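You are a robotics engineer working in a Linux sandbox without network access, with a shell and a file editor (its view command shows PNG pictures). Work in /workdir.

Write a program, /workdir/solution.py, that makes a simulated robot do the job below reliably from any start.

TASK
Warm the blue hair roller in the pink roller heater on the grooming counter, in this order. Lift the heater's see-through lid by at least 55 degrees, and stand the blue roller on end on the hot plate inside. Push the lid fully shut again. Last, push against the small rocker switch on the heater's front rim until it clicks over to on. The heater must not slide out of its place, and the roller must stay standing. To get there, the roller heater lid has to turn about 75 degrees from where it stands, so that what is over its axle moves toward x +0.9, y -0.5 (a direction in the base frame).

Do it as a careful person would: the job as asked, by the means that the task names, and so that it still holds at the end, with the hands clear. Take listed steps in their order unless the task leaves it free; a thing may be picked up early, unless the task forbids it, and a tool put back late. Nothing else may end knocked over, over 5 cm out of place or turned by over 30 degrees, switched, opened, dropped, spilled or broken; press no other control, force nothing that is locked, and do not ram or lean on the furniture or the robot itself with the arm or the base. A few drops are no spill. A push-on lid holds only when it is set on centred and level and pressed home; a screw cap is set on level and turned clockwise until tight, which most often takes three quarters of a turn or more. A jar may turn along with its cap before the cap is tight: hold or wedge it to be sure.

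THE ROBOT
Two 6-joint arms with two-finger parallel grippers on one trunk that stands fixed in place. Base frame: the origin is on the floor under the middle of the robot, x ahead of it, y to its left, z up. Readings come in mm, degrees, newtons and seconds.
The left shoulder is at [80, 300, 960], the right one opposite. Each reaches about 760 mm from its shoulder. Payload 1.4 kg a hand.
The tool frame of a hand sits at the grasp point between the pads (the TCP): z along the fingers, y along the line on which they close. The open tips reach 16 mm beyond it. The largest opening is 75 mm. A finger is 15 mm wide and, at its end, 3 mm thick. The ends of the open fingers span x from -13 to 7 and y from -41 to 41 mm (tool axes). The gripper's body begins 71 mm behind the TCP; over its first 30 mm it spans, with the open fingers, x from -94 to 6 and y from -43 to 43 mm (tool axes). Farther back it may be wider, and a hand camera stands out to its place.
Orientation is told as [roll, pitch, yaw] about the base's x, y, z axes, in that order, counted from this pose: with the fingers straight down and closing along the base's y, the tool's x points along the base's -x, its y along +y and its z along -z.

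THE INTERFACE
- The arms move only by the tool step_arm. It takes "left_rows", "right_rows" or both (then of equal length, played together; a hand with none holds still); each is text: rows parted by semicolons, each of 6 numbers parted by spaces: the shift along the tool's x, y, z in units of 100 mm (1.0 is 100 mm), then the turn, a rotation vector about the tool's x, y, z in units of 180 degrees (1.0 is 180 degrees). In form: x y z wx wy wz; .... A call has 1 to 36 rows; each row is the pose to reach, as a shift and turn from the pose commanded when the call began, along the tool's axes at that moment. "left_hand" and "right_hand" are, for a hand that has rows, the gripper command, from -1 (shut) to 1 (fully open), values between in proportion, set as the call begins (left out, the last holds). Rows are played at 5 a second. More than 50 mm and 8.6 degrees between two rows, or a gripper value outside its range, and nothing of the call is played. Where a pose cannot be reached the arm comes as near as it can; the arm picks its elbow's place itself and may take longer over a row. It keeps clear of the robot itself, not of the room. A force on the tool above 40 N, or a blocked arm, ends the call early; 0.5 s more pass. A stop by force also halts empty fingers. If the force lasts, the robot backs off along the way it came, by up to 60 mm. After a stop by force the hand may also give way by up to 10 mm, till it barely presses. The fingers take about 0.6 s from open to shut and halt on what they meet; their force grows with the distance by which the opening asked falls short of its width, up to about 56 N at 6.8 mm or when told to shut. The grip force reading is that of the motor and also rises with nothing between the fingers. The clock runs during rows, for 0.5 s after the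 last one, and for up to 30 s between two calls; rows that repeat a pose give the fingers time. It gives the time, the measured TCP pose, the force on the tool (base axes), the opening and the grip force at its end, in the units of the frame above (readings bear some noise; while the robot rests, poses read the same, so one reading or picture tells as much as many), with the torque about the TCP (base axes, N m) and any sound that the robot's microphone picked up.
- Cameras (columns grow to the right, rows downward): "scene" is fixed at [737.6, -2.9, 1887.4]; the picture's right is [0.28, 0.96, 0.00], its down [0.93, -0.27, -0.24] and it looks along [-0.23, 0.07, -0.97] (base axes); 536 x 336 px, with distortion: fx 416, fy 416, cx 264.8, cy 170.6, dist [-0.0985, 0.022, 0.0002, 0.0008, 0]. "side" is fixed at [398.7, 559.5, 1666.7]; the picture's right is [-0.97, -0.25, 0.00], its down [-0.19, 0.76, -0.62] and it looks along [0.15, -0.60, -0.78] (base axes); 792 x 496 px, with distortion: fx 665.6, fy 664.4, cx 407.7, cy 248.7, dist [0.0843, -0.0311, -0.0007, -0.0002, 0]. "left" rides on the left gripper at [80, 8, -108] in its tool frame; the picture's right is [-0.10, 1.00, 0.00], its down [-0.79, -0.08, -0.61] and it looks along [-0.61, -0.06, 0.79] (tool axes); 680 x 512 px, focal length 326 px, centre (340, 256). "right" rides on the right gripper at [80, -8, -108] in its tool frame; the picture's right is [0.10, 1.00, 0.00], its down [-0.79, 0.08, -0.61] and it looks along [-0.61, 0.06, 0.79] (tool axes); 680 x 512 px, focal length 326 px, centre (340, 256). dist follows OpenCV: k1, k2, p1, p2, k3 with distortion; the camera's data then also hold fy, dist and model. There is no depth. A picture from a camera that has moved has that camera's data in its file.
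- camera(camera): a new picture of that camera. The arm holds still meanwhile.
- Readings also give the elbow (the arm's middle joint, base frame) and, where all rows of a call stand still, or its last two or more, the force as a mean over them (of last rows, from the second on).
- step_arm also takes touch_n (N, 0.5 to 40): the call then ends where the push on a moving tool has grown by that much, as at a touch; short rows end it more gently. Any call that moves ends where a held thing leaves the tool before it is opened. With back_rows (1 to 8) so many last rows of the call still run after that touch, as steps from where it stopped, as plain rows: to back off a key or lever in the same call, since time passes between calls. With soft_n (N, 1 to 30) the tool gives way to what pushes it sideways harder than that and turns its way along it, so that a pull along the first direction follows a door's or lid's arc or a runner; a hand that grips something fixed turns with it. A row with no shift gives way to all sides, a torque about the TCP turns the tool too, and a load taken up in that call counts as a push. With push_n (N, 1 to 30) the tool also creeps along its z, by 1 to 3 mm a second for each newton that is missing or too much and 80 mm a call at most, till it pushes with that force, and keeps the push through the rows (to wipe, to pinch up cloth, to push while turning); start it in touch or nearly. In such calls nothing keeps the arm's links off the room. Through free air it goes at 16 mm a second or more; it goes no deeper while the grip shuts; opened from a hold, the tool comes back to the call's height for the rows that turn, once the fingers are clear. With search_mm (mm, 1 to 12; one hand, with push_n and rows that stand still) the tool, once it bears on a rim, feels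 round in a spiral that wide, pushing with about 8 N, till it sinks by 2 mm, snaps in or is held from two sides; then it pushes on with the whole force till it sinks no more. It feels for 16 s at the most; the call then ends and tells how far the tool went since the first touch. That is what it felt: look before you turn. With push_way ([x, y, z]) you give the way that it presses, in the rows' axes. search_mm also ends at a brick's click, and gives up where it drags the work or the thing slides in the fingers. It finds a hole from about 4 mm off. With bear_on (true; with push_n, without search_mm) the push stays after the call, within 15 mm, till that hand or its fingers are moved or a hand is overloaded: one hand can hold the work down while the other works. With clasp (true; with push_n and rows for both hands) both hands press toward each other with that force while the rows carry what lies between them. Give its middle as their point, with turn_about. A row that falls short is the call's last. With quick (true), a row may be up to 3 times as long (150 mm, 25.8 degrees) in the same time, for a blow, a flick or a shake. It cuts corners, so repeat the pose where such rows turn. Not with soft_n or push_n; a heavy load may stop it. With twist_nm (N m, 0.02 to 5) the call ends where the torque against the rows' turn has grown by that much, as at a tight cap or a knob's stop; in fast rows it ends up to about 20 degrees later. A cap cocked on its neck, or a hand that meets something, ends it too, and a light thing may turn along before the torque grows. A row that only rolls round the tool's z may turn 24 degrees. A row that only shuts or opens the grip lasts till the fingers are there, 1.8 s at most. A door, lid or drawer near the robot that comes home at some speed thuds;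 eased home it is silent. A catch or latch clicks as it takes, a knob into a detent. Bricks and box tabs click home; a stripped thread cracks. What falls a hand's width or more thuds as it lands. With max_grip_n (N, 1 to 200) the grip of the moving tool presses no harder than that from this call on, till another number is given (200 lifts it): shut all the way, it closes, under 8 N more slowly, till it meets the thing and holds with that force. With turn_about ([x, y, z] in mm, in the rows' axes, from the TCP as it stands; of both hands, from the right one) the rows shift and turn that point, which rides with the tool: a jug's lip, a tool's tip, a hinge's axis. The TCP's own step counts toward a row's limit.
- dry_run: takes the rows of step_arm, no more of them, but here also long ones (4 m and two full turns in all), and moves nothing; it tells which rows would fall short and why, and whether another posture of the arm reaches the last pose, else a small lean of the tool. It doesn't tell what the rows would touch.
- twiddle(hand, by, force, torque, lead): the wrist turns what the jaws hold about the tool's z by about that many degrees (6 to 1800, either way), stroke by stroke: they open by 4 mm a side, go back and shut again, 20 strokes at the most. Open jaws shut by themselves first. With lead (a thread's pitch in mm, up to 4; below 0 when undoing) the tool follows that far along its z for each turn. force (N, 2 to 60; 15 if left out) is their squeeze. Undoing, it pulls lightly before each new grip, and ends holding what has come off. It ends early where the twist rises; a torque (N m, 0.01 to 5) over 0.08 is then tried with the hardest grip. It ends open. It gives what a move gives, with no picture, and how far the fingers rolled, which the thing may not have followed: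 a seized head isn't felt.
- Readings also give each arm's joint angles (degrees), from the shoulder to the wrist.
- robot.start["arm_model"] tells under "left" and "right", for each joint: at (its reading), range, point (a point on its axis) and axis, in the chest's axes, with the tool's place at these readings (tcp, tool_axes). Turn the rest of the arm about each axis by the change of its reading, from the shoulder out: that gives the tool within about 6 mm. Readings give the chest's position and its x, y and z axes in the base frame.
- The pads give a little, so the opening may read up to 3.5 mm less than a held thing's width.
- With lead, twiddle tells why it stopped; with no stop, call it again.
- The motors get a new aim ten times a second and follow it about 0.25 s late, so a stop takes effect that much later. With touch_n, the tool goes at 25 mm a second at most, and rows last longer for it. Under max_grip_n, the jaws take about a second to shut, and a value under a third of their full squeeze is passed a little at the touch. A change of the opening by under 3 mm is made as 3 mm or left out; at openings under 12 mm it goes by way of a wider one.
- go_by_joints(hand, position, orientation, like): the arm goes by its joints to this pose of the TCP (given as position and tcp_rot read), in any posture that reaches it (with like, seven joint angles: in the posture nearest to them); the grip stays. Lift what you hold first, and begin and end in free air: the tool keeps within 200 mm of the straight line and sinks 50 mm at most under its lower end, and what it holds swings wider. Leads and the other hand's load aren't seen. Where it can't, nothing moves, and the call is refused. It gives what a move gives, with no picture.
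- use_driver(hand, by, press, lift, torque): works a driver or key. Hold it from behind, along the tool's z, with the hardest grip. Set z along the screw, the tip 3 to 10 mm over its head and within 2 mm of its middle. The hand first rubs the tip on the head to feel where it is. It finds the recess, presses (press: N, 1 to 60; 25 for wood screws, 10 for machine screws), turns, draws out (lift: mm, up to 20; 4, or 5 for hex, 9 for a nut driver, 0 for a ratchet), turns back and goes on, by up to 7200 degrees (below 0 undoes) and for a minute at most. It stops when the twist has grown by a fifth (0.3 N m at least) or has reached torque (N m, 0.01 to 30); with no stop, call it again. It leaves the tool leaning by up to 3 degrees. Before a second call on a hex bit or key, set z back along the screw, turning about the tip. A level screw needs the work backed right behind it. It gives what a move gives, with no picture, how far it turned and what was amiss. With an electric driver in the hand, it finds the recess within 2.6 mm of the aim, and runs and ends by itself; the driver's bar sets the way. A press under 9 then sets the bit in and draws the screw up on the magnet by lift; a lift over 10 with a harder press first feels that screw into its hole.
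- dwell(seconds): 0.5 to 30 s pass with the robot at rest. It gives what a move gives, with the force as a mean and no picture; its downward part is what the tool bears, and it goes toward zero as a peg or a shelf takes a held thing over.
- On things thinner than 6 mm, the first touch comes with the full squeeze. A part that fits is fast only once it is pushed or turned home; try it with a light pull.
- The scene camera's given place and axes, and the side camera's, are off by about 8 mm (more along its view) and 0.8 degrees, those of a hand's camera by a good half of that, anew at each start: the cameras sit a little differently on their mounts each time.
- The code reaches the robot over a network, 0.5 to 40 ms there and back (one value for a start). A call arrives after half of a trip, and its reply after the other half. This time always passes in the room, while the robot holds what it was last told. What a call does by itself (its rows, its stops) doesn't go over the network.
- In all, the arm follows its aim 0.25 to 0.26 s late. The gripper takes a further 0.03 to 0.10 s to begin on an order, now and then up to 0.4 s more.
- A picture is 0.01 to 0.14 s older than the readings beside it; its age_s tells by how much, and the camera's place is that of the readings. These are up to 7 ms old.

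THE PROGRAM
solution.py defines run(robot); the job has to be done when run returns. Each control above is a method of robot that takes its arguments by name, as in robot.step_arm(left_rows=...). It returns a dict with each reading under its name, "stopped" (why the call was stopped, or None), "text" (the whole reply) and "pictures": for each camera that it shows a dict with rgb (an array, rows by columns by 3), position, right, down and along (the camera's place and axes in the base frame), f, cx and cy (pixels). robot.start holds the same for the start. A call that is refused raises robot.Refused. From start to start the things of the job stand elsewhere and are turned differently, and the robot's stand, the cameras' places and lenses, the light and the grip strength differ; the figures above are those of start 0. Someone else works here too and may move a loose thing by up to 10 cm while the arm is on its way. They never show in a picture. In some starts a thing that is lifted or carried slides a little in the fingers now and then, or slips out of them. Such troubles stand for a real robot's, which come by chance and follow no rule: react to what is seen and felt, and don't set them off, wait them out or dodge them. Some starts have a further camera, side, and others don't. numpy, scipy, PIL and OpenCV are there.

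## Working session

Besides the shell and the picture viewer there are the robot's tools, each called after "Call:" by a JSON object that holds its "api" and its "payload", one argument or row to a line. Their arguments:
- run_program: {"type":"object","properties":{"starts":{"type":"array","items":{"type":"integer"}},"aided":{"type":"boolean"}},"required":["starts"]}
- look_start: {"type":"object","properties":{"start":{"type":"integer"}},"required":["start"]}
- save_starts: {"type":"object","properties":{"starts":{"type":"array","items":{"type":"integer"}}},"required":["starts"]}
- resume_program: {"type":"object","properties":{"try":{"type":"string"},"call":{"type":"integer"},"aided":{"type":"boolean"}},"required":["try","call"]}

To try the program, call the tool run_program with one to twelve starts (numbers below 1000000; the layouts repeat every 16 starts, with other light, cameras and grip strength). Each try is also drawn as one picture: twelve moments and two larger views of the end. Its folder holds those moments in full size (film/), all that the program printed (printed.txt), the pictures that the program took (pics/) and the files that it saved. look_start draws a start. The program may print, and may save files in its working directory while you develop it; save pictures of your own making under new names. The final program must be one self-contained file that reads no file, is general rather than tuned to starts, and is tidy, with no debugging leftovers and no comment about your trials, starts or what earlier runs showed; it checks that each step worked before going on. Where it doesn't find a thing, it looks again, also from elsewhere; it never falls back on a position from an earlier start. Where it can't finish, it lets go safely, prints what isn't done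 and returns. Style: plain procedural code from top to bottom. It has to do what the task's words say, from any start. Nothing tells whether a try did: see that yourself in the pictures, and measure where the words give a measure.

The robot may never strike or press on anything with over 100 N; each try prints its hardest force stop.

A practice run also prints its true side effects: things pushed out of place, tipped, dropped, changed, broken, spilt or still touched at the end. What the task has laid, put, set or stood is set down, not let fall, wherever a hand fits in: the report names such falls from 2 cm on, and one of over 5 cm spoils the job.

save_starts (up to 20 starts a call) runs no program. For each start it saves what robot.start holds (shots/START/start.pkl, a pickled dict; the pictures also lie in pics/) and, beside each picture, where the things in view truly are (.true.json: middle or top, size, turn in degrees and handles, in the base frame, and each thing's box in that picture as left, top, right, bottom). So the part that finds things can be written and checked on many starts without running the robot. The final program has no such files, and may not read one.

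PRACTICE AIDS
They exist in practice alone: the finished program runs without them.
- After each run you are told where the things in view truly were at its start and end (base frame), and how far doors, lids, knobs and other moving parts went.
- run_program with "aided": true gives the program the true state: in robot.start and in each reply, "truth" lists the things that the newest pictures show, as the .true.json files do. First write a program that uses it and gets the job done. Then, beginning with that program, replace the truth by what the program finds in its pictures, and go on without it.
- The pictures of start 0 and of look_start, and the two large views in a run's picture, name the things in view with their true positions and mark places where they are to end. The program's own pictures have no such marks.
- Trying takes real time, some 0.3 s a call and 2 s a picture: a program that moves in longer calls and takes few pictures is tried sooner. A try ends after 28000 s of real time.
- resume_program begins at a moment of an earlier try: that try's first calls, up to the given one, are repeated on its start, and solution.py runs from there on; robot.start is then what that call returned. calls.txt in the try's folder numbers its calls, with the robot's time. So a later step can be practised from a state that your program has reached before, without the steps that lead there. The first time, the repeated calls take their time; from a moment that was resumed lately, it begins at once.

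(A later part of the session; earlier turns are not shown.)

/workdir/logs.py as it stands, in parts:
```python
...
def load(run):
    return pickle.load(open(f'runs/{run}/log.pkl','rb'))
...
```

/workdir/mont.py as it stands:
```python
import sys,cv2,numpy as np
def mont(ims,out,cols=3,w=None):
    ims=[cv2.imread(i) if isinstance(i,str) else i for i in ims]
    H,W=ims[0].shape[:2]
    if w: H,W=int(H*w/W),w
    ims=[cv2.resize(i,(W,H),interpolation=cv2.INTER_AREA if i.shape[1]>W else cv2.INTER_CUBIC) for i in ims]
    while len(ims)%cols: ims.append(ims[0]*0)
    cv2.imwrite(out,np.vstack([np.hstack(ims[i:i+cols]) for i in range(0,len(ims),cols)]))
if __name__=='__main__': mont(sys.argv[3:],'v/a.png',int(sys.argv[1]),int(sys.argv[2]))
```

```bash
cd /workdir && cat src/c_arm.py; cat src/dev.py; cat sm.py brief.sh sh.sh show.py
```

```text
# ---------------------------------------------------------------- arms

def take_reply(job, reply):
    for name, hand in job["hands"].items():
        hand["read"] = pose(reply[name + "_position"],
                            turn("xyz", reply[name + "_tcp_rot"]) @ FINGERS_DOWN)
        hand["opening"] = reply[name + "_width"]
    job["clicked"] = "click" in reply["text"]
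    return reply


def arm_sizes(model, chest):
    """Link lengths and offsets of an arm from the robot's model of it."""
    joints, axes = np.array(model["point"]), np.array(model["tool_axes"])
    tcp = np.array(model["tcp"])
    return {"foot": joints[0, :2] + chest[:2], "shoulder_z": joints[1, 2] + chest[2],
            "shoulder_out": np.linalg.norm((joints[1] - joints[0])[:2]),
            "upper": np.linalg.norm(joints[3] - joints[1]),
            "fore": np.linalg.norm(joints[4] - joints[3]),
            "wrist": (joints[5] - joints[4]) @ axes[2],
            "tcp": np.array([(tcp - joints[6]) @ axes[0], 0, (tcp - joints[5]) @ axes[2]])}


def true_pose(job, hand):
    """Where the tool truly is, in the heater's frame."""
    read = np.linalg.inv(job["heater"]) @ hand["read"]
    return nudged(read, hand["error"], read[:3, 3])


def as_read(job, hand, goal):
    """What the readings will be when the tool is truly at the goal."""
    return job["heater"] @ nudged(goal, -hand["error"], goal[:3, 3])


def slack(job, hand, goal):
    """How far the goal is within the arm's reach (mm; a wrist degree counts as 3)."""
    arm, goal = hand["arm"], as_read(job, hand, goal)
    fingers, wrist = goal[:3, 2], apply(goal, -arm["tcp"])
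    out = np.append(unit(wrist[:2] - arm["foot"]), 0)
    link = unit(np.array([fingers @ out, fingers[2]]))
    span = np.array([np.linalg.norm(wrist[:2] - arm["foot"]) - arm["shoulder_out"],
                     wrist[2] - arm["shoulder_z"]]) - arm["wrist"] * link
    length = np.linalg.norm(span)
    bend = np.arccos(np.clip((length ** 2 + arm["fore"] ** 2 - arm["upper"] ** 2)
                             / (2 * length * arm["fore"]), -1, 1))
    wrist_pitch = np.degrees(np.arctan2(span[1], span[0]) - bend - np.arctan2(link[1], link[0]))
    unrolled_x = link[1] * out - link[0] * UP
    roll = np.degrees(np.arccos(np.clip(unrolled_x @ goal[:3, 0], -1, 1)))
    return min(arm["upper"] + arm["fore"] - length,
               3 * (88 - abs(wrist_pitch - 13.5)), 3 * (118 - roll))


def box_distance(box, points):
    """Signed distances of points from a box."""
    low, high = np.array(box[0]), np.array(box[1])
    beyond = np.maximum(low - points, points - high)
    return np.linalg.norm(np.maximum(beyond, 0), axis=1) + np.minimum(beyond.max(1), 0)


def clearance(job, goal, opening):
    """How far the fingers, gripper, wrist and camera stay from the counter and what is on it."""
    half = opening / 2
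    corners = np.array([[0, 0, 16], [7, half + 3, 16], [7, half + 7, -14], [7, half + 19, -44],
                        [6, 43, -101], [-44, 45, -170], [-94, 43, -101], [-92, half + 15, -55],
                        [-42, half + 12, -36], [-13, half + 3, 16], [-6, 0, 16]])
    side = np.linspace(corners[:-1], corners[1:], 8).reshape(-1, 3)
    points = apply(goal, np.vstack([side, side * [1, -1, 1], CAMERA]))
    well = (np.subtract(WELL[0], (0, 0, 99)), np.add(WELL[1], (0, 0, 99)))
    distances = np.min(
        [points[:, 2], box_distance(BASE, points), box_distance(PLATE, points),
         box_distance(ROCKER, points) - 5,
         np.maximum(box_distance(TRAY, points), -box_distance(well, points)),
         box_distance(LID, apply(swung(HINGE, -job["lid"]), points))]
        + [np.linalg.norm((points - foot)[:, :2], axis=1) - radius - 10 for foot, radius in job["tall"]],
        axis=0)
    distances[-1] -= CAMERA_RADIUS
    return distances.min()


def steepest(job, hand, goal_at, pitches, spare=12):
    """The goal with the first of the pitches that leaves reach to spare."""
    goals = [goal_at(pitch) for pitch in pitches]
    return max(goals, key=lambda goal: min(slack(job, hand, goal), spare))


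def heading_to(job, hand, point):
    """The heading, in the heater's frame, from the arm's foot to a point."""
    way = np.asarray(point)[:2] - arm_foot(job, hand)
    return np.degrees(np.arctan2(way[1], way[0]))


def arm_foot(job, hand):
    return apply(np.linalg.inv(job["heater"]), np.append(hand["arm"]["foot"], 0))[:2]


def command(job, hand, aims, step=30.0, opening=None, rest=2, **options):
    """Leads the commanded pose through the aims (base frame) in straight lines."""
    path = poses_along([hand["aim"], *aims], step) + [aims[-1]] * rest
    if opening is not None:
        options[hand["name"] + "_hand"] = float(np.clip(2 * opening / FULL_OPENING - 1, -1, 1))
    for first in range(0, len(path), 25):
        part = path[first:first + 25]
        rows = []
        for aim_now in part:
            change = np.linalg.inv(hand["aim"]) @ aim_now
            spin = Rotation.from_matrix(change[:3, :3]).as_rotvec()
            rows.append(" ".join("%.5f" % v for v in np.r_[change[:3, 3] / 100, spin / np.pi]))
        reply = take_reply(job, job["robot"].step_arm(**{hand["name"] + "_rows": ";".join(rows)},
                                                      **options))
        hand["aim"] = part[-1]
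        if reply["stopped"] or "out of reach" in reply["text"]:
            hand["aim"] = hand["read"]
            return False
    return True


def move(job, hand, *goals, **options):
    """Moves the tool through true goals."""
    return command(job, hand, [as_read(job, hand, goal) for goal in goals], **options)


def shift(job, hand, by, **options):
    """Shifts the commanded pose along the heater's axes."""
    return command(job, hand, [pose(job["heater"][:3, :3] @ by) @ hand["aim"]], **options)


def advance(job, hand, goal, keep=1.0, **options):
    """Moves on to a true goal from where the tool is, keeping the lead that it needs."""
    lead = keep * (hand["aim"] - hand["read"])[:3, 3]
    return command(job, hand, [pose(lead) @ as_read(job, hand, goal)], **options)


def settle(job, hand, goal, within=1.5, tries=5):
    """Takes out what the soft joints fall short of the goal."""
    for _ in range(tries):
        short = (goal - true_pose(job, hand))[:3, 3]
        if np.linalg.norm(short) < within:
            break
        shift(job, hand, short * min(0.8, 8 / np.linalg.norm(short)), step=10, rest=1)


def pressing_way(goal):
    """The way to send a soft arm so that it presses straight down: its tip gives way
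    outward as well as upward."""
    fingers = goal[:3, 2]
    return -UP - (0.1 - 0.7 * fingers[2]) * unit(fingers * [1, 1, 0])


def steer(job, hand, goal, tool_point, by):
    """Shifts the commanded pose, and brings a point of the tool back over its goal."""
    tool, sent = true_pose(job, hand), np.linalg.inv(job["heater"]) @ hand["aim"]
    drift = (apply(goal, tool_point) - apply(tool, tool_point)) * [1, 1, 0]
    spin = Rotation.from_matrix(goal[:3, :3] @ tool[:3, :3].T).as_rotvec()
    change = np.r_[by + np.clip(0.6 * drift, -4, 4), 0.5 * spin]
    return command(job, hand, [job["heater"] @ nudged(sent, change, apply(sent, tool_point))],
                   step=6, rest=0)


def set_fingers(job, hand, opening, **options):
    command(job, hand, [hand["aim"]], opening=opening, rest=4, **options)


def travel(job, hand, goal, **options):
    """Moves to a true goal by way of two raised stops, drawn back as far as it takes to keep clear."""
    def stop(tool, back):
        toward_arm = unit(arm_foot(job, hand) - tool[:2, 3])
        return pose(np.append(back * toward_arm, max(TRAVEL_HEIGHT - tool[2, 3], 0))) @ tool

    def cost(stops):
        return sum(3 + max(20 - clearance(job, tool, opening), 0) ** 2
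                   + max(8 - slack(job, hand, tool), 0) ** 2 for tool in poses_along([here, *stops], 25))

    here, opening = true_pose(job, hand), max(hand["opening"], options.get("opening") or 0)
    ways = [(stop(here, first), stop(goal, last), goal)
            for first, last in itertools.product((0, 40, 90, 140), repeat=2)]
    return move(job, hand, *min(ways, key=cost), **options)


def park(job, hand, heading=0, height=160):
    """Draws the hand back, high and clear of the counter."""
    place = np.append(hand["arm"]["foot"], COUNTER_Z + height) + 350 * turn("z", heading)[:, 0]
    goal = np.linalg.inv(job["heater"]) @ pose(place, aim(heading, 65))
    travel(job, hand, nudged(goal, hand["error"], goal[:3, 3]))


def take_picture(job, name):
    return job["robot"].camera(camera=name)["pictures"][name]


def hand_view(job, hand):
    picture = take_picture(job, hand["name"])
    return picture, colour_maps(picture)


def overviews(job):
    """Pictures of the counter with their colour maps and cameras (base frame): those of
    the fixed cameras, then, for as long as more are asked for, those of the hands."""
    for name in job["fixed"]:
        picture = take_picture(job, name)
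        yield picture, colour_maps(picture), camera_pose(picture)
    for name, headings in (("right", (15, 35, -15)), ("left", (-20, 5))):
        hand = job["hands"][name]
        for heading in headings:
            park(job, hand, heading, 270)
            picture, maps = hand_view(job, hand)
            camera = job["heater"] @ true_pose(job, hand) @ hand["mount"]
            park(job, hand)
            yield picture, maps, camera


def register(job, hand, view=None, afresh=False, lid_unknown=False):
    """Fits the hand's camera to the heater, to learn where the hand truly is."""
    picture, maps = view or hand_view(job, hand)
    tool = true_pose(job, hand)
    camera, about = tool @ hand["mount"], tool[:3, 3]
    if afresh or hand["registered"] is None:
        spread, wide, roll = np.repeat([15, 0.07], 3), np.arange(-14, 14.1), np.arange(-9, 9.1, 3)
    else:
        distance, angle = apart(hand["registered"], hand["read"])
        spread = np.repeat([2 + distance / 60 + angle / 40, 0.008 + distance / 2e4 + angle / 1e4], 3)
        wide, roll = np.arange(-6, 6.1), np.arange(-2, 2.1, 2)
    spins = np.radians(list(itertools.product(wide, wide, roll))) @ camera[:3, :3].T
    lever = camera[:3, 3] - about
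    guesses = np.c_[lever - Rotation.from_rotvec(spins).apply(lever), spins]
    for lid in [job["lid"]] + [0.0 if job["lid"] > 5 else LID_WIDE_OPEN] * lid_unknown:
        change, doubt, count, share = fit_heater(
            picture, maps, camera, about, spread,
            lambda eye: heater_outline(eye, lid, job["rocker"]), guesses)
        trace("register", hand["name"], change[:3], np.degrees(change[3:]), "doubt", doubt[:3], count, share)
        if count >= 70 and share >= 0.5:
            spin = Rotation.from_rotvec(change[3:]) * Rotation.from_rotvec(hand["error"][3:])
            hand["error"] = np.r_[hand["error"][:3] + change[:3], spin.as_rotvec()]
            hand["registered"] = hand["read"]
            return True
    return False


def begin(robot):
    """What is known of the robot and of the job before anything moves."""
    job = {"robot": robot, "heater": pose(COUNTER_Z * UP), "lid": 0.0, "rocker": ROCKER_OFF,
           "tall": [], "hands": {},
           "fixed": [name for name in ("scene", "side") if name in robot.start["pictures"]]}
    chest = np.array(robot.start["chest position"])
    for name in ("left", "right"):
        job["hands"][name] = {"name": name, "error": np.zeros(6), "registered": None, "held": None,
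                              "arm": arm_sizes(robot.start["arm_model"][name], chest)}
    take_reply(job, robot.start)
    for hand in job["hands"].values():
        hand["aim"] = hand["read"]
    return job


def get_ready(job, hand):
    """Parks the hand and learns how its camera sits."""
    picture = job["robot"].start["pictures"][hand["name"]]
    told = np.linalg.inv(hand["read"]) @ camera_pose(picture)
    mount = fit_mount(picture, told, hand["opening"])
    park(job, hand)
    if mount is None:
        mount = fit_mount(take_picture(job, hand["name"]), told, hand["opening"])
    hand["mount"] = told if mount is None else mount

# ---- dev only
import pickle, sys, traceback
DEV = {"log": [], "truth": {}, "job": None, "n": 0}
def trace(*a):
    f = lambda v: np.round(v, 1).tolist() if isinstance(v, np.ndarray) else (round(float(v), 2) if isinstance(v, (float, np.floating)) else v)
    print("[%d]" % DEV["n"], *[f(v) for v in a], file=open("log.txt", "a"))
def snap():
    j = DEV["job"]
    return None if j is None else pickle.loads(pickle.dumps({k: v for k, v in j.items() if k != "robot"}))
class Spy:
    def __init__(s, r):
        s.r = r; s.start = r.start; s.Refused = r.Refused; s.keep("start", {}, r.start)
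    def keep(s, name, kw, rep):
        for t in rep.get("truth") or []: DEV["truth"][t["name"]] = t
        if "left_position" in rep: DEV["last"] = rep
        DEV["log"].append((name, kw, rep, snap()))
        extra = [l for l in rep["text"].split("\n") if l.split(":")[0] not in KNOWN and "joints allow" not in l and "mean force" not in l and "stops so far" not in l]
        if extra and name not in ("start", "camera"): trace("   >>", rep["stopped"], extra)
        return rep
    def __getattr__(s, name):
        def call(**kw):
            DEV["n"] += 1
            return s.keep(name, kw, getattr(s.r, name)(**kw))
        return call
KNOWN = {"t", "chest position", "chest axes"} | {h + "_" + k for h in ("left", "right") for k in ("position", "tcp_rot", "contact_force", "ft_torque", "width", "finger_force", "joint angles", "elbow")}
def state(job, hand, tag="", peek=False):
    if peek and DEV["truth"] and tag.split()[0] in DEV.get("peeks", ("gripped", "down", "released", "after")) and hand["held"] is not None or (peek and DEV["truth"] and tag.startswith(("released", "after"))): job["robot"].camera(camera=peek)
    r = DEV["last"]; T = DEV["truth"]; h = hand["name"]; A = job["heater"][:3, :3].T
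    tr = [T["roller heater lid"]["now"], T["roller heater switch"]["now"], np.round(turn("z", 30) @ np.subtract(T["blue hair roller"]["centre"], T["roller heater"]["centre"]) + 32 * UP).tolist(), T["blue hair roller"].get("tilt")] if T else ""
    trace(tag, "t", r["t"], "tcp", true_pose(job, hand)[:3, 3], "lag", A @ (hand["read"] - hand["aim"])[:3, 3], "F", A @ r[h + "_contact_force"], "w", hand["opening"], tr)
_begin = begin
def begin(robot):
    DEV["job"] = _begin(robot); return DEV["job"]
_run = run
def run(robot):
    try: _run(Spy(robot))
    except Exception:
        trace(traceback.format_exc()); raise
    finally: pickle.dump(DEV["log"], open("log.pkl", "wb"))
#!/usr/bin/env python3
# one-line summaries of runs: sm.py 012
import sys,glob,re,os
for d in sorted(glob.glob('runs/%s_start*'%sys.argv[1]),key=lambda d:int(d.split('start')[1])):
    if not os.path.exists(d+'/log.txt'): print(d,'no log'); continue
    L=open(d+'/log.txt').read().split('\n'); out=[]
    for l in L:
        m=re.match(r'\[(\d+)\] (.*)',l)
        if not m:
            if l.strip(): out.append('!'+l.strip()[:70])
            continue
        n,t=m.groups()
        if t.startswith('lid '): out.append('%s:L%s%s'%(n,t.split()[1],'on' if t.split()[3]=='-12' else ''))
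        elif t.startswith('register'):
            sh=float(t.split()[-1]); c=int(t.split()[-2])
            if sh<0.6 or c<80: out.append('%s:reg(%d,%.2f)'%(n,c,sh))
        elif '>>' in t: out.append('%s:%s'%(n,re.sub(r"[\[\]']|None|heard: |>>",'',t).strip()[:60]))
        elif t.startswith('gripped'): out.append('%s:grip%s'%(n,re.search(r' w (\S+)',t).group(1)))
        elif t.startswith(('grip ','placing','laying')): out.append('%s:%s%s'%(n,t[:3],t.split()[1]))
        elif t.startswith('roller 1.5'): out.append('%s:noroller'%n)
        elif t.startswith(('left standing','released','note')): out.append('%s:%s'%(n,t.split(' t ')[0][:60]))
    print(d[5:],' '.join(out))
#!/bin/bash
./sh.sh $1 | grep -v "\] rocker\|\] blue\|lower\| lift \| draw \| down [0-9]\| home\| press " | sed -E 's/ F \[[^]]*\]//; s/ t [0-9.]+ / /; s/doubt[^]]*\]//; s/\[7[345][.0-9]*,-12,/[/' | cut -c1-125
#!/bin/bash
# compact log view
sed -E 's/\.0([],])/\1/g; s/, /,/g; s/-0([],])/0\1/g' runs/$1/log.txt
import sys
from logs import *
from lib import *
# usage: show.py cols width run:call[:mask] ...
ims=[]
for a in sys.argv[3:]:
    run,n,*o=a.split(':'); L=load(run); name,kw,rep,job=L[int(n)]; c=kw['camera']; p=rep['pictures'][c]
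    im=bgr(p)
    if c in('left','right') and 'o' in ''.join(o):
        job=L[min(int(n)+1,len(L)-1)][3]; h=job['hands'][c]; h['read']=L[int(n)][3]['hands'][c]['read']; cam=true_pose(job,h)@h['mount']
        ol=heater_outline(cam[:3,3],job['lid'],job['rocker']); im=draw(p,cam,ol[0],ol[2])
    if 'm' in ''.join(o):
        m=colour_maps(p)
        cv2.drawContours(im,cv2.findContours(m['robot'],cv2.RETR_LIST,cv2.CHAIN_APPROX_NONE)[0],-1,(0,0,255),1)
        for b in blue_patches(m,100): cv2.drawContours(im,[b.astype(np.int32)[:,None]],-1,(0,255,255),1)
    cv2.putText(im,a,(5,im.shape[0]-8),0,.6,(255,255,255),1); ims.append(im)
mont(ims,'v/a.png',int(sys.argv[1]),int(sys.argv[2]))
```

```bash
cd /workdir && ./sm.py 019; ./brief.sh 019_start26 | tail -70
```

```text
019_start26 5:L0.0 31:L75.5 35:L75.5 37:gri-9.9 48:grip35.1 50:pla-5.83 57:released 60:left standing 64:L75.5 66:gri3.88 77:grip34.6 79:pla9.12 81:reg(64,0.63) 89:"left hand out of reach, approached as far as the arm can: r 89:released 92:left standing 94:L77.5 111:L42.0 128:L68.5 145:L37.0 162:L64.5 179:L32.5 196:L4.5 214:L11.5 216:thud
019_start29 5:L0.0 32:L74.5 36:L74.5 38:gri-4.7 48:grip33.4 50:pla-0.14 60:released 63:left standing 67:L74.5 69:gri4.01 80:grip33.6 82:pla5.11 84:reg(22,0.67) 91:"left hand out of reach, approached as far as the arm can: r 91:released 94:reg(77,0.85) 94:left standing 96:L73.5 113:L41.5 130:L66.5 147:L40.0 164:L66.5 181:L35.0 198:L65.5 215:L29.5 224:thud
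019_start30 5:L0.0 31:L75.0 35:L75.0 37:gri-11.0 46:grip32.8 48:pla-4.37 56:released 59:left standing 63:L75.0 65:gri3.88 77:grip34.0 79:pla8.44 81:reg(70,0.71) 88:released 91:left standing 93:L74.5 107:L41.0 124:L0.0 126:L0.0 144:click 147:L0.0on
019_start31 5:L0.0 32:L75.5 36:L75.5 38:gri-16.43 50:grip35.0 52:pla-1.06 63:released 66:left standing 70:L75.5 72:gri3.88 82:grip35.0 84:pla9.12 93:released 96:left standing 98:L76.0 112:L38.5 129:L0.0 129:noroller 131:L0.0 146:click 149:L0.0on
019_start34 5:L0.0 31:L75.0 35:L75.0 37:gri-26.63 47:grip35.1 49:pla-3.75 59:released 62:left standing 66:L75.5 68:gri-0.13 78:grip33.3 80:pla5.21 82:reg(60,0.76) 89:released 92:reg(78,0.87) 92:left standing 94:L75.0 109:L38.0 126:L0.0 126:noroller 128:L0.0 143:click 146:L0.0on
[43] roller [100.6,-283.8,27.3] [0,0,1] 0.54
[43] approach tcp [80.9,-305.5,56.4] lag [-2.4,-1.3,2.4] w 58.9 
[47] roller [99.4,-282.8,27.5] [0,0,1] 0.64
[47] approach tcp [97.5,-286.2,44.3] lag [-0.9,-0.7,2.7] w 58.9 
[48] gripped tcp [98.2,-286.1,45] lag [-0.2,-0.6,3.4] w 35.1 
[49] lifted tcp [97.5,-286.1,79.9] lag [-1,-0.6,-11.7] w 35.1 
[50] roller [98.7,-285.3,62.9] [0,0,1] 0.27
[50] held [14,0.1,9.8] [-0.9,0,-0.5]
[50] placing -5.83 [-0.9,-81.6,84] [0.4,0.8,-0.5]
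[52] register right [0.3,1.5,-1.4] [0,0,0.2]  167 0.84
[52] roller [-43.5,-172.3,136.3] [0,0,1] 0.17
[52] held [14.6,0.2,9] [-0.9,0,-0.5]
[52] carry tcp [-43.2,-172.1,153.4] lag [0.7,-1.8,3.8] w 35.1 
[54] register right [0.7,1.2,-1.9] [-0.4,0.3,0.2]  118 0.78
[54] roller [1.2,-78.9,114.3] [0,-0.1,1] 0.29
[54] held [14.4,0.4,9] [-0.9,0,-0.5]
[56] down tcp [3.4,-80,85.2] lag [-0.4,3.4,-0.7] w 35.1 
[57] released tcp [3,-82,81.2] lag [-0.8,1.4,-4.7] w 53.1 
[60] register right [-1,0.7,-0.3] [0.1,0,-0.1]  138 0.73
[60] left standing tcp [-23.4,-132.1,153.2] lag [1.1,2.5,-5] w 53.1 
[60] roller [-2.7,-93.9,71.3] [0,0,1] 0.21
[64] register left [-1,2.9,0.3] [-0.1,0.1,0.1]  244 0.96
[64] lid 75.5 rocker 12 tcp [-153.2,5.1,156.3] lag [-2.2,2.2,1] w 0.0 
[66] roller [2,-80.1,69.5] [0,0,1] 0.13
[66] grip 3.88 9 -6.0 False [16.2,0,12.9] [-0.9,0,-0.4] [0.9,0.1,-0.4]
[69] roller [6.5,-81.5,74] [0,0,1] 0.42
[69] approach tcp [-60.1,-90.2,116.4] lag [0.3,0.7,-6.3] w 59.8 
[72] roller [3.2,-82.4,73.4] [0,0,1] 0.31
[72] approach tcp [-22.7,-86.1,105.7] lag [-2.7,1,2.5] w 59.8 
[75] roller [4.5,-81.4,74.5] [0,0,1] 0.26
[75] approach tcp [-2.1,-82.5,94] lag [-1.8,1.1,4.8] w 59.8 
[77] gripped tcp [-0.1,-82.3,95] lag [-1.5,1,5.2] w 34.6 
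[78] lifted tcp [0.3,-82.4,127.7] lag [-1,0.9,-12.1] w 34.6 
[79] roller [-2.4,-83.5,105.9] [0,0,1] 0.34
[79] held [20.7,-0.5,7.3] [-0.9,0,-0.5]
[79] placing 9.12 [15,0.8,88.8] [0.8,0.3,-0.5]
[81] register left [2.3,1.1,-5.6] [1,0.7,-0.6]  64 0.63
[81] roller [10.8,-0.9,114.3] [0,0,1] 0.32
[81] held [20.6,-0.6,7.3] [-0.9,0,-0.5]
[88] down tcp [19.4,2.3,94.3] lag [11.3,2.4,26.9] w 34.5 
[89]    >> None ["left hand out of reach,approached as far as the arm can: row 1 (row 1: the arm can't take that pose from th
[89] released tcp [20.6,2.5,97.1] lag [0,0,0] w 52.5 
[92] register left [4,2.4,-6] [1,1,-0.6]  90 0.83
[92] left standing tcp [-46.6,-15.8,124.5] lag [-8.5,-2,-31.8] w 52.5 
[92] roller [28.3,5.6,67.3] [0,0,1] 0.29
[94] register left [-4.2,-3.8,5.8] [-1.1,-1,0.7]  178 0.74
[94] lid 77.5 rocker 12 tcp [-167,-7.9,125.3] lag [-12.8,-4.1,-35.5] w 27.3 
[99] above tab tcp [53.8,1,175.7] lag [-13.8,-1.5,-22.5] w 61.6 
[111] register left [0.8,-1.2,0.6] [0.1,0.1,-0.3]  177 0.7
[111] lid 42.0 rocker 12 tcp [-161.6,-3.2,129.4] lag [-12.4,-2,-26.3] w 6.9 
[112] above edge tcp [21.9,-51.8,206.4] lag [-12.2,-1.7,-4.3] w 0.0 
[128] register left [-2,0.5,-2] [0,-0.9,0]  158 0.88
[128] lid 68.5 rocker 12 tcp [-165.4,-1.7,118.4] lag [-13.4,-2.2,-34.5] w 0.0 
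[133] above tab tcp [30.9,1.3,173.1] lag [-13.7,-1.2,-22] w 62.2 
[145] register left [0.9,0.6,1.6] [0,0.8,0]  179 0.72
[145] lid 37.0 rocker 12 tcp [-161.5,-3.4,130.6] lag [-12.4,-3.9,-26] w 15.1 
[146] above edge tcp [13.6,-51.9,202.9] lag [-10.7,-1.8,-2] w 0.3 
[162] register left [-2.2,0.3,-1.8] [0,-0.7,-0.2]  170 0.9
[162] lid 64.5 rocker 12 tcp [-164.3,-1.1,119.2] lag [-12.1,-1.4,-34] w 0.3 
[167] above tab tcp [20.8,1.4,169.5] lag [-13.7,-1.1,-23.1] w 61.9 
[179] register left [1.2,0.4,2.2] [0,0.8,-0.1]  208 0.77
[179] lid 32.5 rocker 12 tcp [-160.7,-3.1,131.8] lag [-12,-3.5,-25.5] w 22.9 
[180] above edge tcp [5,-51.2,193.5] lag [-10.9,-1.2,-5.6] w 0.0 
[196] register left [-29.2,16.7,-4] [0.2,-1.4,-5.1]  172 0.87
[196] lid 4.5 rocker 12 tcp [-192.5,14.3,114.5] lag [-13.3,-2.4,-36.5] w 0.0 
[197] above edge tcp [-41.1,-48.6,126.9] lag [-17.4,1.2,-23.1] w 0.0 
[214] register left [-15.3,12.4,1.2] [0.4,0.6,-3.7]  177 0.88
[214] lid 11.5 rocker 12 tcp [-176.9,11.1,121.2] lag [-11.6,-1.3,-34.9] w 0.0 
[215] above edge tcp [-29.1,-51.8,149.7] lag [-13,-1.9,-14.3] w 0.0 
[216]    >> None ['heard: thud']
```

```bash
cd /workdir && grep -h "out of reach" runs/*/log.txt | cut -c1-700; ./sh.sh 019_start26 | sed -n '/\[81\]/,/\[94\]/p' | cut -c1-200; cat logs.py
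```

```text
[68]    >> None ['right hand out of reach, approached as far as the arm can: row 1 (row 1: the arm is stretched; short by 4.0 mm and 0.0 degrees)']
[69]    >> None ['right hand out of reach, approached as far as the arm can: row 1 (row 1: the arm is stretched; short by 4.0 mm and 0.0 degrees)']
[72]    >> None ['right hand out of reach, approached as far as the arm can: row 2 (row 2: the arm is stretched; short by 9.0 mm and 0.0 degrees)']
[89]    >> None ["left hand out of reach, approached as far as the arm can: row 1 (row 1: the arm can't take that pose from this posture; short by 0.0 mm and 5.0 degrees)"]
[91]    >> None ["left hand out of reach, approached as far as the arm can: row 1 (row 1: the arm can't take that pose from this posture; short by 0.0 mm and 5.0 degrees)"]
[81] register left [2.3,1.1,-5.6] [1,0.7,-0.6] doubt [1.2,1.5,0.2] 64 0.63
[81] roller [10.8,-0.9,114.3] [0,0,1] 0.32
[81] held [20.6,-0.6,7.3] [-0.9,0,-0.5]
[82] lower 17.2 t 117.7 tcp [16.8,1.1,105.9] lag [0.2,-0.8,8.5] F [0.7,0,2.7] w 34.6 
[83] lower 9.4 t 118.6 tcp [14.7,0.9,98.1] lag [-0.6,-1,5.7] F [2,0.5,1.7] w 34.6 
[84] lower 9.0 t 119.5 tcp [15.6,1.1,97.7] lag [0.1,-0.9,10.3] F [0.2,-0.1,2.3] w 34.6 
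[85] lower 5.9 t 120.4 tcp [16.6,1.4,94.6] lag [1.7,-0.6,12.2] F [-5.5,-1.6,0.7] w 34.6 
[86] lower 6.1 t 121.4 tcp [17.8,2,94.9] lag [4.3,0.3,17.5] F [5.9,2.1,2.7] w 34.6 
[87] lower 5.6 t 122.3 tcp [19.1,2.4,94.4] lag [8.1,1.4,22] F [3.2,0.4,3.5] w 34.6 
[88] down t 123.2 tcp [19.4,2.3,94.3] lag [11.3,2.4,26.9] F [4.5,1.2,3.5] w 34.5 
[89]    >> None ["left hand out of reach,approached as far as the arm can: row 1 (row 1: the arm can't take that pose from this posture; short by 0.0 mm and 5.0 degrees)"]
[89] released t 124.6 tcp [20.6,2.5,97.1] lag [0,0,0] F [-0.3,-0.9,0] w 52.5 
[92] register left [4,2.4,-6] [1,1,-0.6] doubt [0.4,0.5,0.3] 90 0.83
[92] left standing t 127.8 tcp [-46.6,-15.8,124.5] lag [-8.5,-2,-31.8] F [4.3,0.8,-1.7] w 52.5 
[92] roller [28.3,5.6,67.3] [0,0,1] 0.29
[94] register left [-4.2,-3.8,5.8] [-1.1,-1,0.7] doubt [0.5,0.7,0.8] 178 0.74
import pickle,numpy as np,cv2,glob
import lib
from mont import mont
def load(run):
    return pickle.load(open(f'runs/{run}/log.pkl','rb'))
def pics(run):
    """(index, camera, picture, job, truth) for each camera call"""
    T={}
    for i,(name,kw,rep,job) in enumerate(load(run)):
        for t in rep.get('truth') or []: T[t['name']]=t
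        if name=='camera': yield i,kw['camera'],rep['pictures'][kw['camera']],job,dict(T)
def bgr(p,gain=1.3): return np.clip(p['rgb'][...,::-1].astype(float)*gain,0,255).astype(np.uint8).copy()
def draw(p,cam,pts,cols=None,im=None,scale=1):
    if im is None:
        im=bgr(p)
        if scale!=1: im=cv2.resize(im,None,fx=scale,fy=scale,interpolation=cv2.INTER_CUBIC)
    for k,q in enumerate(lib.project(p,cam,pts)):
        c=(0,255,0) if cols is None else [(0,255,0),(255,255,0),(0,255,255),(0,0,255)][int(cols[k])]
        if abs(q).max()<5000: cv2.circle(im,tuple(np.round(((q+.5)*scale-.5)*8).astype(int)),8,c,-1,cv2.LINE_AA,3)
    return im
```

```bash
cd /workdir && ./sh.sh 019_start30 | sed -n '/\[63\]/,/\[95\]/p' | cut -c1-200; ./sh.sh 019_start29 | sed -n '/\[82\]/,/\[96\]/p' | cut -c1-200
```

```text
[63] register left [-1.3,2.3,0.8] [0,0.3,0.3] doubt [0.5,0.8,0.5] 228 0.92
[63] rocker 0.0 0.78
[63] lid 75.0 rocker 12 t 88.5 tcp [-156.9,3.6,154.9] lag [-5.5,1.3,-0.9] F [-4.6,-2.8,-1.9] w 0.0 
[65] roller [0.4,-77.6,68.2] [0,0,1] 0.25
[65] grip 3.88 6 -6.0 False [16.2,0,12.9] [-0.9,0,-0.4] [0.9,0.1,-0.4]
[68] roller [4.1,-75.9,70.4] [0,0,1] 0.36
[68] approach t 96.2 tcp [-60.7,-87.4,114.6] lag [2.2,-1.1,-5.3] F [4,0.7,0.4] w 59.5 
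[71] roller [3,-75.1,70.6] [0,0,1] 0.27
[71] approach t 98.8 tcp [-25.2,-81.2,102.1] lag [-1.6,-2.4,1.9] F [-3.7,-1.2,-0.5] w 59.5 
[74] roller [6.6,-73,72.4] [0,0,1] 0.42
[74] approach t 101.2 tcp [-2.1,-76,91.2] lag [-1.2,-1.4,4.1] F [-3.5,-2.1,-0.2] w 59.5 
[77] gripped t 106.4 tcp [3.5,-72.8,93.6] lag [0.7,-1.7,4.4] F [-4.3,-1.4,0] w 34.0 
[78] lifted t 108.3 tcp [1.9,-72.6,127.3] lag [-0.9,-1.6,-11.9] F [-0.3,-1,-2.9] w 34.0 
[79] roller [-3.7,-74,104.5] [0,0,1] 0.29
[79] held [22.9,-0.1,5.3] [-0.9,0,-0.5]
[79] placing 8.44 [17.4,2,89.8] [0.9,0.2,-0.5]
[81] register left [2.1,-5.2,-3] [-0.2,-0.4,0.6] doubt [1.5,1.5,0.2] 70 0.71
[81] roller [13.1,-6.3,108.7] [0,0,1] 0.21
[81] held [22.9,0,5.4] [-0.9,0,-0.5]
[82] lower 20.2 t 112.2 tcp [19.1,1.7,110.1] lag [0.4,-1.2,9] F [-0.3,0.1,2] w 34.0 
[83] lower 13.8 t 113.1 tcp [17.6,2.3,103.7] lag [0.3,-0.7,7.6] F [0.5,-0.1,2.1] w 34.0 
[84] lower 9.7 t 114.0 tcp [17.4,1.8,99.6] lag [0.3,-0.9,8.5] F [0.8,0,1.3] w 34.0 
[85] lower 4.0 t 114.9 tcp [17.1,2.1,93.9] lag [0.3,-0.6,7.8] F [-4.7,-2.5,1.9] w 34.0 
[86] lower 0.4 t 115.8 tcp [16.7,1.8,90.4] lag [1.9,-0.3,9.3] F [1.8,-0.5,2.2] w 34.0 
[87] down t 116.8 tcp [18.5,2.3,90.5] lag [5.7,0.8,14.4] F [8.6,2.5,1.6] w 34.0 
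[88] released t 118.5 tcp [17.6,1.8,88] lag [4.7,0.2,11.9] F [0.9,0.9,1.1] w 52.0 
[91] register left [-0.2,2.3,-0.6] [-0.2,0,0.2] doubt [1.3,1.1,0.4] 86 0.82
[91] left standing t 121.8 tcp [-38.4,-12.8,156.3] lag [4.4,-0.4,-3.1] F [4.9,0.3,1] w 52.0 
[91] roller [14.9,1.8,68.1] [0,0,1] 0.12
[93] register left [-0.9,0.7,2.7] [0.5,0.2,-1.1] doubt [0.4,0.6,0.5] 235 0.88
[93] rocker 0.0 0.79
[93] lid 74.5 rocker 12 t 125.4 tcp [-150,-1.4,151.9] lag [0.9,-2.1,-5.8] F [-3.8,-2.7,-3.3] w 0.0 
[95] above tab t 133.2 tcp [57.9,4.8,203.5] lag [-2,2.1,5.9] F [-7,-1.7,-0.6] w 62.5 
[82] roller [5.6,-67.6,119.7] [0,0,1] 0.52
[82] held [4.4,-0.9,2.6] [-0.9,0,-0.4]
[82] placing 5.11 [11.1,0.7,72.1] [0.9,0.1,-0.4]
[84] register left [0,1,-7.1] [0.5,0.3,-0.2] doubt [5.4,5.1,0.2] 22 0.67
[84] roller [10.2,-1.5,115.7] [-0.1,0,1] 0.26
[84] held [4.6,-0.6,2] [-0.9,0,-0.5]
[85] lower 7.7 t 118.2 tcp [8,-0.3,79.7] lag [1,-2.6,0.3] F [6.6,1.1,1.4] w 33.2 
[86] lower 7.3 t 119.1 tcp [9,0.2,79.3] lag [3.4,-2.8,4.9] F [4,0.1,1.5] w 33.2 
[87] lower 7.3 t 120.0 tcp [9.1,0.3,79.3] lag [5.8,-3,9.9] F [4.1,0,1.5] w 33.2 
[88] lower 7.7 t 120.9 tcp [8.8,0,79.7] lag [7.9,-3.6,15.3] F [14,2.6,1.8] w 33.0 
[89] lower 7.0 t 121.8 tcp [9,0.2,79] lag [10.2,-3.9,19.6] F [8.9,1.3,2.1] w 33.0 
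[90] down t 122.7 tcp [8.2,-0.1,78.7] lag [11.8,-4.4,24.3] F [8.7,0.6,1.6] w 33.0 
[91]    >> None ["left hand out of reach,approached as far as the arm can: row 1 (row 1: the arm can't take that pose from this posture; short by 0.0 mm and 5.0 degrees)"]
[91] released t 124.5 tcp [9.6,-1.2,82.5] lag [0,0,0] F [2.3,0,0.9] w 51.0 
[94] register left [5.5,-2.9,-6.9] [0.7,0.6,-0.7] doubt [0.5,0.2,0.1] 77 0.85
[94] left standing t 127.5 tcp [-62.9,-8.2,102.8] lag [-11.2,4.2,-32.1] F [3.9,-0.3,-0.9] w 51.0 
[94] roller [22,-3.3,68.3] [0,0,1] 0.15
[96] register left [-4.9,0.1,6.1] [-0.8,-0.7,0.1] doubt [0.4,0.8,0.7] 191 0.72
```

```bash
cd /workdir && python3 show.py 3 520 019_start30:91 019_start30:93 019_start30:107 019_start30:124 019_start26:92 019_start29:94; cat runs/019_start30/printed.txt | head; ls runs/019_start30; python3 - <<'E'
from logs import *
L=load('019_start26')
print(L[89][2]['text']); print(L[89][2].keys()); print(L[89][1])
E
```

```text
calls.txt
film
film.png
log.pkl
log.txt
pics
printed.txt
solution.py
t: 124.6
left_position: [686.0, 145.7, 957.4]
left_tcp_rot: [4.9, -69.8, -17.0]
left_contact_force: [-0.7, -0.6, 0.0]
left_mean force: [-0.95, 0.31, -0.26]
left_ft_torque: [0.02, -0.07, -0.03]
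left_width: 52.5
left_finger_force: 0.0
left_joint angles: [14.5, 41.3, 0.0, 80.2, -11.3, 92.5, -0.9]
left_elbow: [248.0, 251.1, 1157.9]
left hand out of reach, approached as far as the arm can: row 1 (row 1: the arm can't take that pose from this posture; short by 0.0 mm and 5.0 degrees)
right_position: [411.0, -299.2, 1007.5]
right_tcp_rot: [-0.2, -24.9, 0.0]
right_contact_force: [2.1, 1.1, 0.5]
right_mean force: [1.77, 0.38, 0.04]
right_ft_torque: [0.01, -0.06, -0.01]
right_width: 53.1
right_finger_force: 0.0
right_joint angles: [0.2, 4.0, 0.0, 95.0, 56.0, 90.3, 0.2]
right_elbow: [99.1, -299.8, 1223.0]
left joints allow a turn about the tool's z of: [110.0, -120.0]
chest position: [-0.1, -0.0, 960.1]
chest axes: [[1.0, 0.0, 0.0], [0.0, 1.0, 0.0], [0.0, 0.0, 1.0]]
dict_keys(['stopped', 'text', 't', 'left_position', 'left_tcp_rot', 'left_contact_force', 'left_mean force', 'left_ft_torque', 'left_width', 'left_finger_force', 'left_joint angles', 'left_elbow', 'left hand out of reach, approached as far as the arm can', 'right_position', 'right_tcp_rot', 'right_contact_force', 'right_mean force', 'right_ft_torque', 'right_width', 'right_finger_force', 'right_joint angles', 'right_elbow', "left joints allow a turn about the tool's z of", 'chest position', 'chest axes', 'pictures'])
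{'left_rows': '0.00000 0.00000 -0.00000 0.00000 0.00000 -0.00000;0.00000 0.00000 -0.00000 0.00000 0.00000 -0.00000;0.00000 0.00000 -0.00000 0.00000 0.00000 -0.00000;0.00000 0.00000 -0.00000 0.00000 0.00000 -0.00000;0.00000 0.00000 -0.00000 0.00000 0.00000 -0.00000', 'left_hand': 0.3999999999999999}
```

View /workdir/v/a.png

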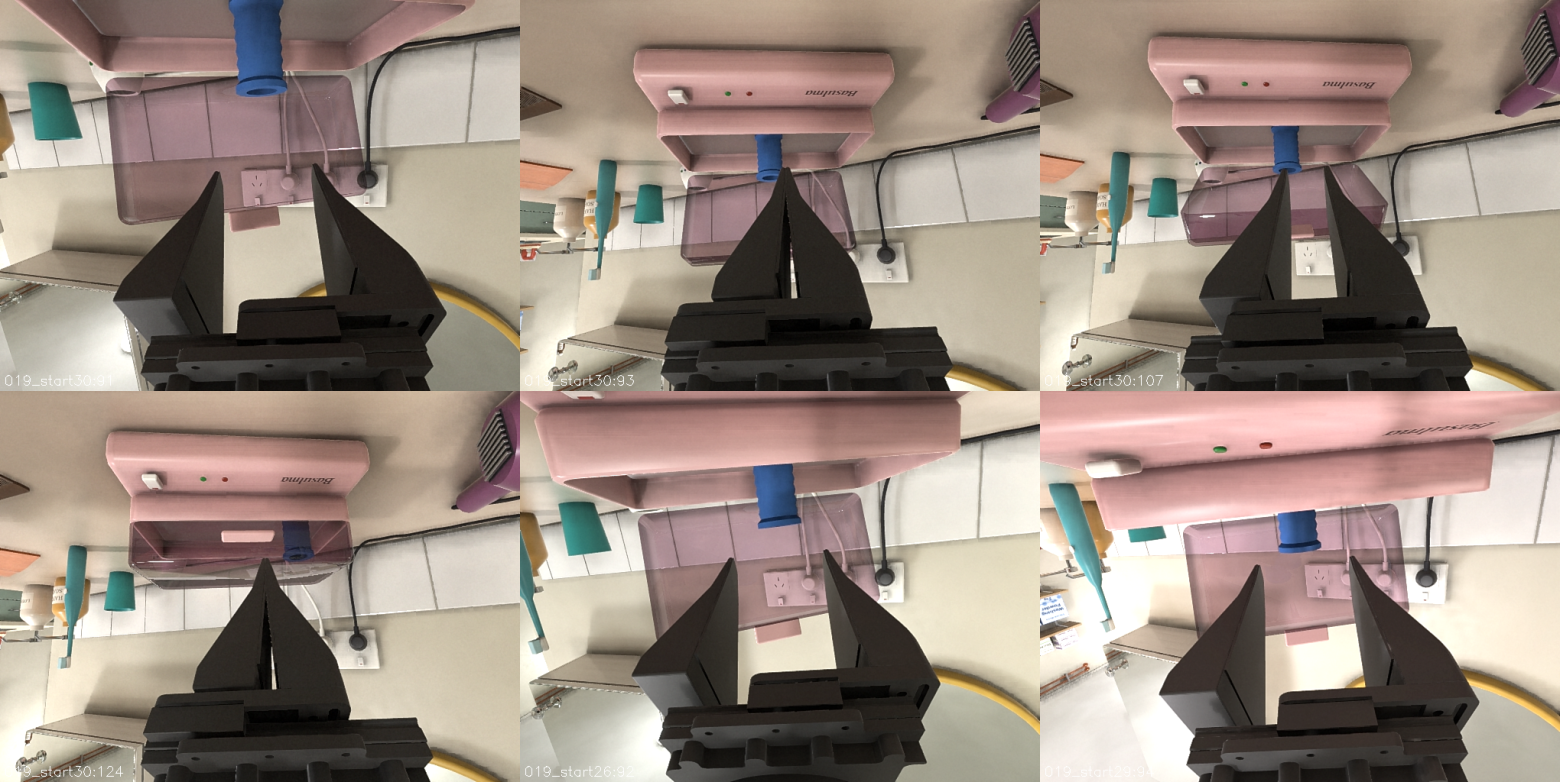

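```bash
cd /workdir && grep -l "out of reach" runs/*/log.txt; grep -H ">> [^N]" runs/*/log.txt | cut -c1-260; python3 - <<'E'
from logs import *
import glob
for f in glob.glob('runs/*/log.txt'):
    t=open(f).read()
    if 'stretched' in t:
        L=load(f.split('/')[1])
        for i in range(66,78):
            n,kw,rep,job=L[i]
            print(i,n,{k:(v[-120:] if isinstance(v,str) else v) for k,v in kw.items()}, rep.get('right_position'), [k+str(rep[k]) for k in rep if 'reach' in k])
E
```

```text
runs/012_start9/log.txt
runs/019_start26/log.txt
runs/019_start29/log.txt
runs/013_start12/log.txt:[169]    >> stopped in row 1 (left hand): the arm was blocked (hand on something outside); the commanded pose is now the measured one ['stops so far: 1', 'stopped in row 1 (left hand): the arm was blocked (hand on something outside); t
runs/013_start12/log.txt:[197]    >> stopped in row 1 (left hand): the arm was blocked (hand on something outside); the commanded pose is now the measured one ['stops so far: 2', 'stopped in row 1 (left hand): the arm was blocked (hand on something outside); t
runs/017_start5/log.txt:[72]    >> stopped in row 6 (right hand): the held thing left the tool; the commanded pose is now the measured one ['stopped in row 6 (right hand): the held thing left the tool; the commanded pose is now the measured one']
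66 step_arm {'right_rows': '0 -0.00000 0.00000;-0.10830 0.00109 0.20972 -0.00000 -0.00000 0.00000;-0.10830 0.00109 0.20972 -0.00000 -0.00000 0.00000'} [768.4, -143.1, 906.6] []
67 camera {'camera': 'right'} None []
68 step_arm {'right_rows': '-0.02420 0.00541 0.02743 -0.00000 -0.00000 0.00000;-0.02420 0.00541 0.02743 -0.00000 -0.00000 0.00000'} [768.4, -143.1, 906.7] ['right hand out of reach, approached as far as the arm canrow 1 (row 1: the arm is stretched; short by 4.0 mm and 0.0 degrees)']
69 step_arm {'right_rows': '-0.02349 0.00547 0.02775 0.00000 0.00000 0.00000;-0.02349 0.00547 0.02775 0.00000 0.00000 0.00000'} [768.4, -143.1, 906.7] ['right hand out of reach, approached as far as the arm canrow 1 (row 1: the arm is stretched; short by 4.0 mm and 0.0 degrees)']
70 step_arm {'right_rows': '.00000 0.00000 0.00000;0.00000 0.00000 -0.00000 0.00000 0.00000 0.00000;0.00000 0.00000 -0.00000 0.00000 0.00000 0.00000', 'max_grip_n': 15.0, 'right_hand': -1.0} [768.3, -143.1, 900.4] []
71 camera {'camera': 'right'} None []
72 step_arm {'right_rows': '0000 0.00000 0.00000;-0.40480 0.01747 -0.19578 0.00000 0.00000 0.00000;-0.40480 0.01747 -0.19578 0.00000 0.00000 0.00000'} [765.4, -143.3, 901.9] ['right hand out of reach, approached as far as the arm canrow 2 (row 2: the arm is stretched; short by 9.0 mm and 0.0 degrees)']
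73 camera {'camera': 'right'} None []
74 step_arm {'right_rows': '01946 -0.04304;-0.21862 1.61287 -1.64564 -0.08196 -0.01946 -0.04304;-0.21862 1.61287 -1.64564 -0.08196 -0.01946 -0.04304'} [603.6, -11.9, 1007.4] []
75 camera {'camera': 'right'} None []
76 step_arm {'right_rows': '8 -0.00256 0.00401;-0.11137 0.13461 0.84854 -0.00688 -0.00256 0.00401;-0.11137 0.13461 0.84854 -0.00688 -0.00256 0.00401'} [670.3, 34.5, 1002.5] []
77 camera {'camera': 'right'} None []
```

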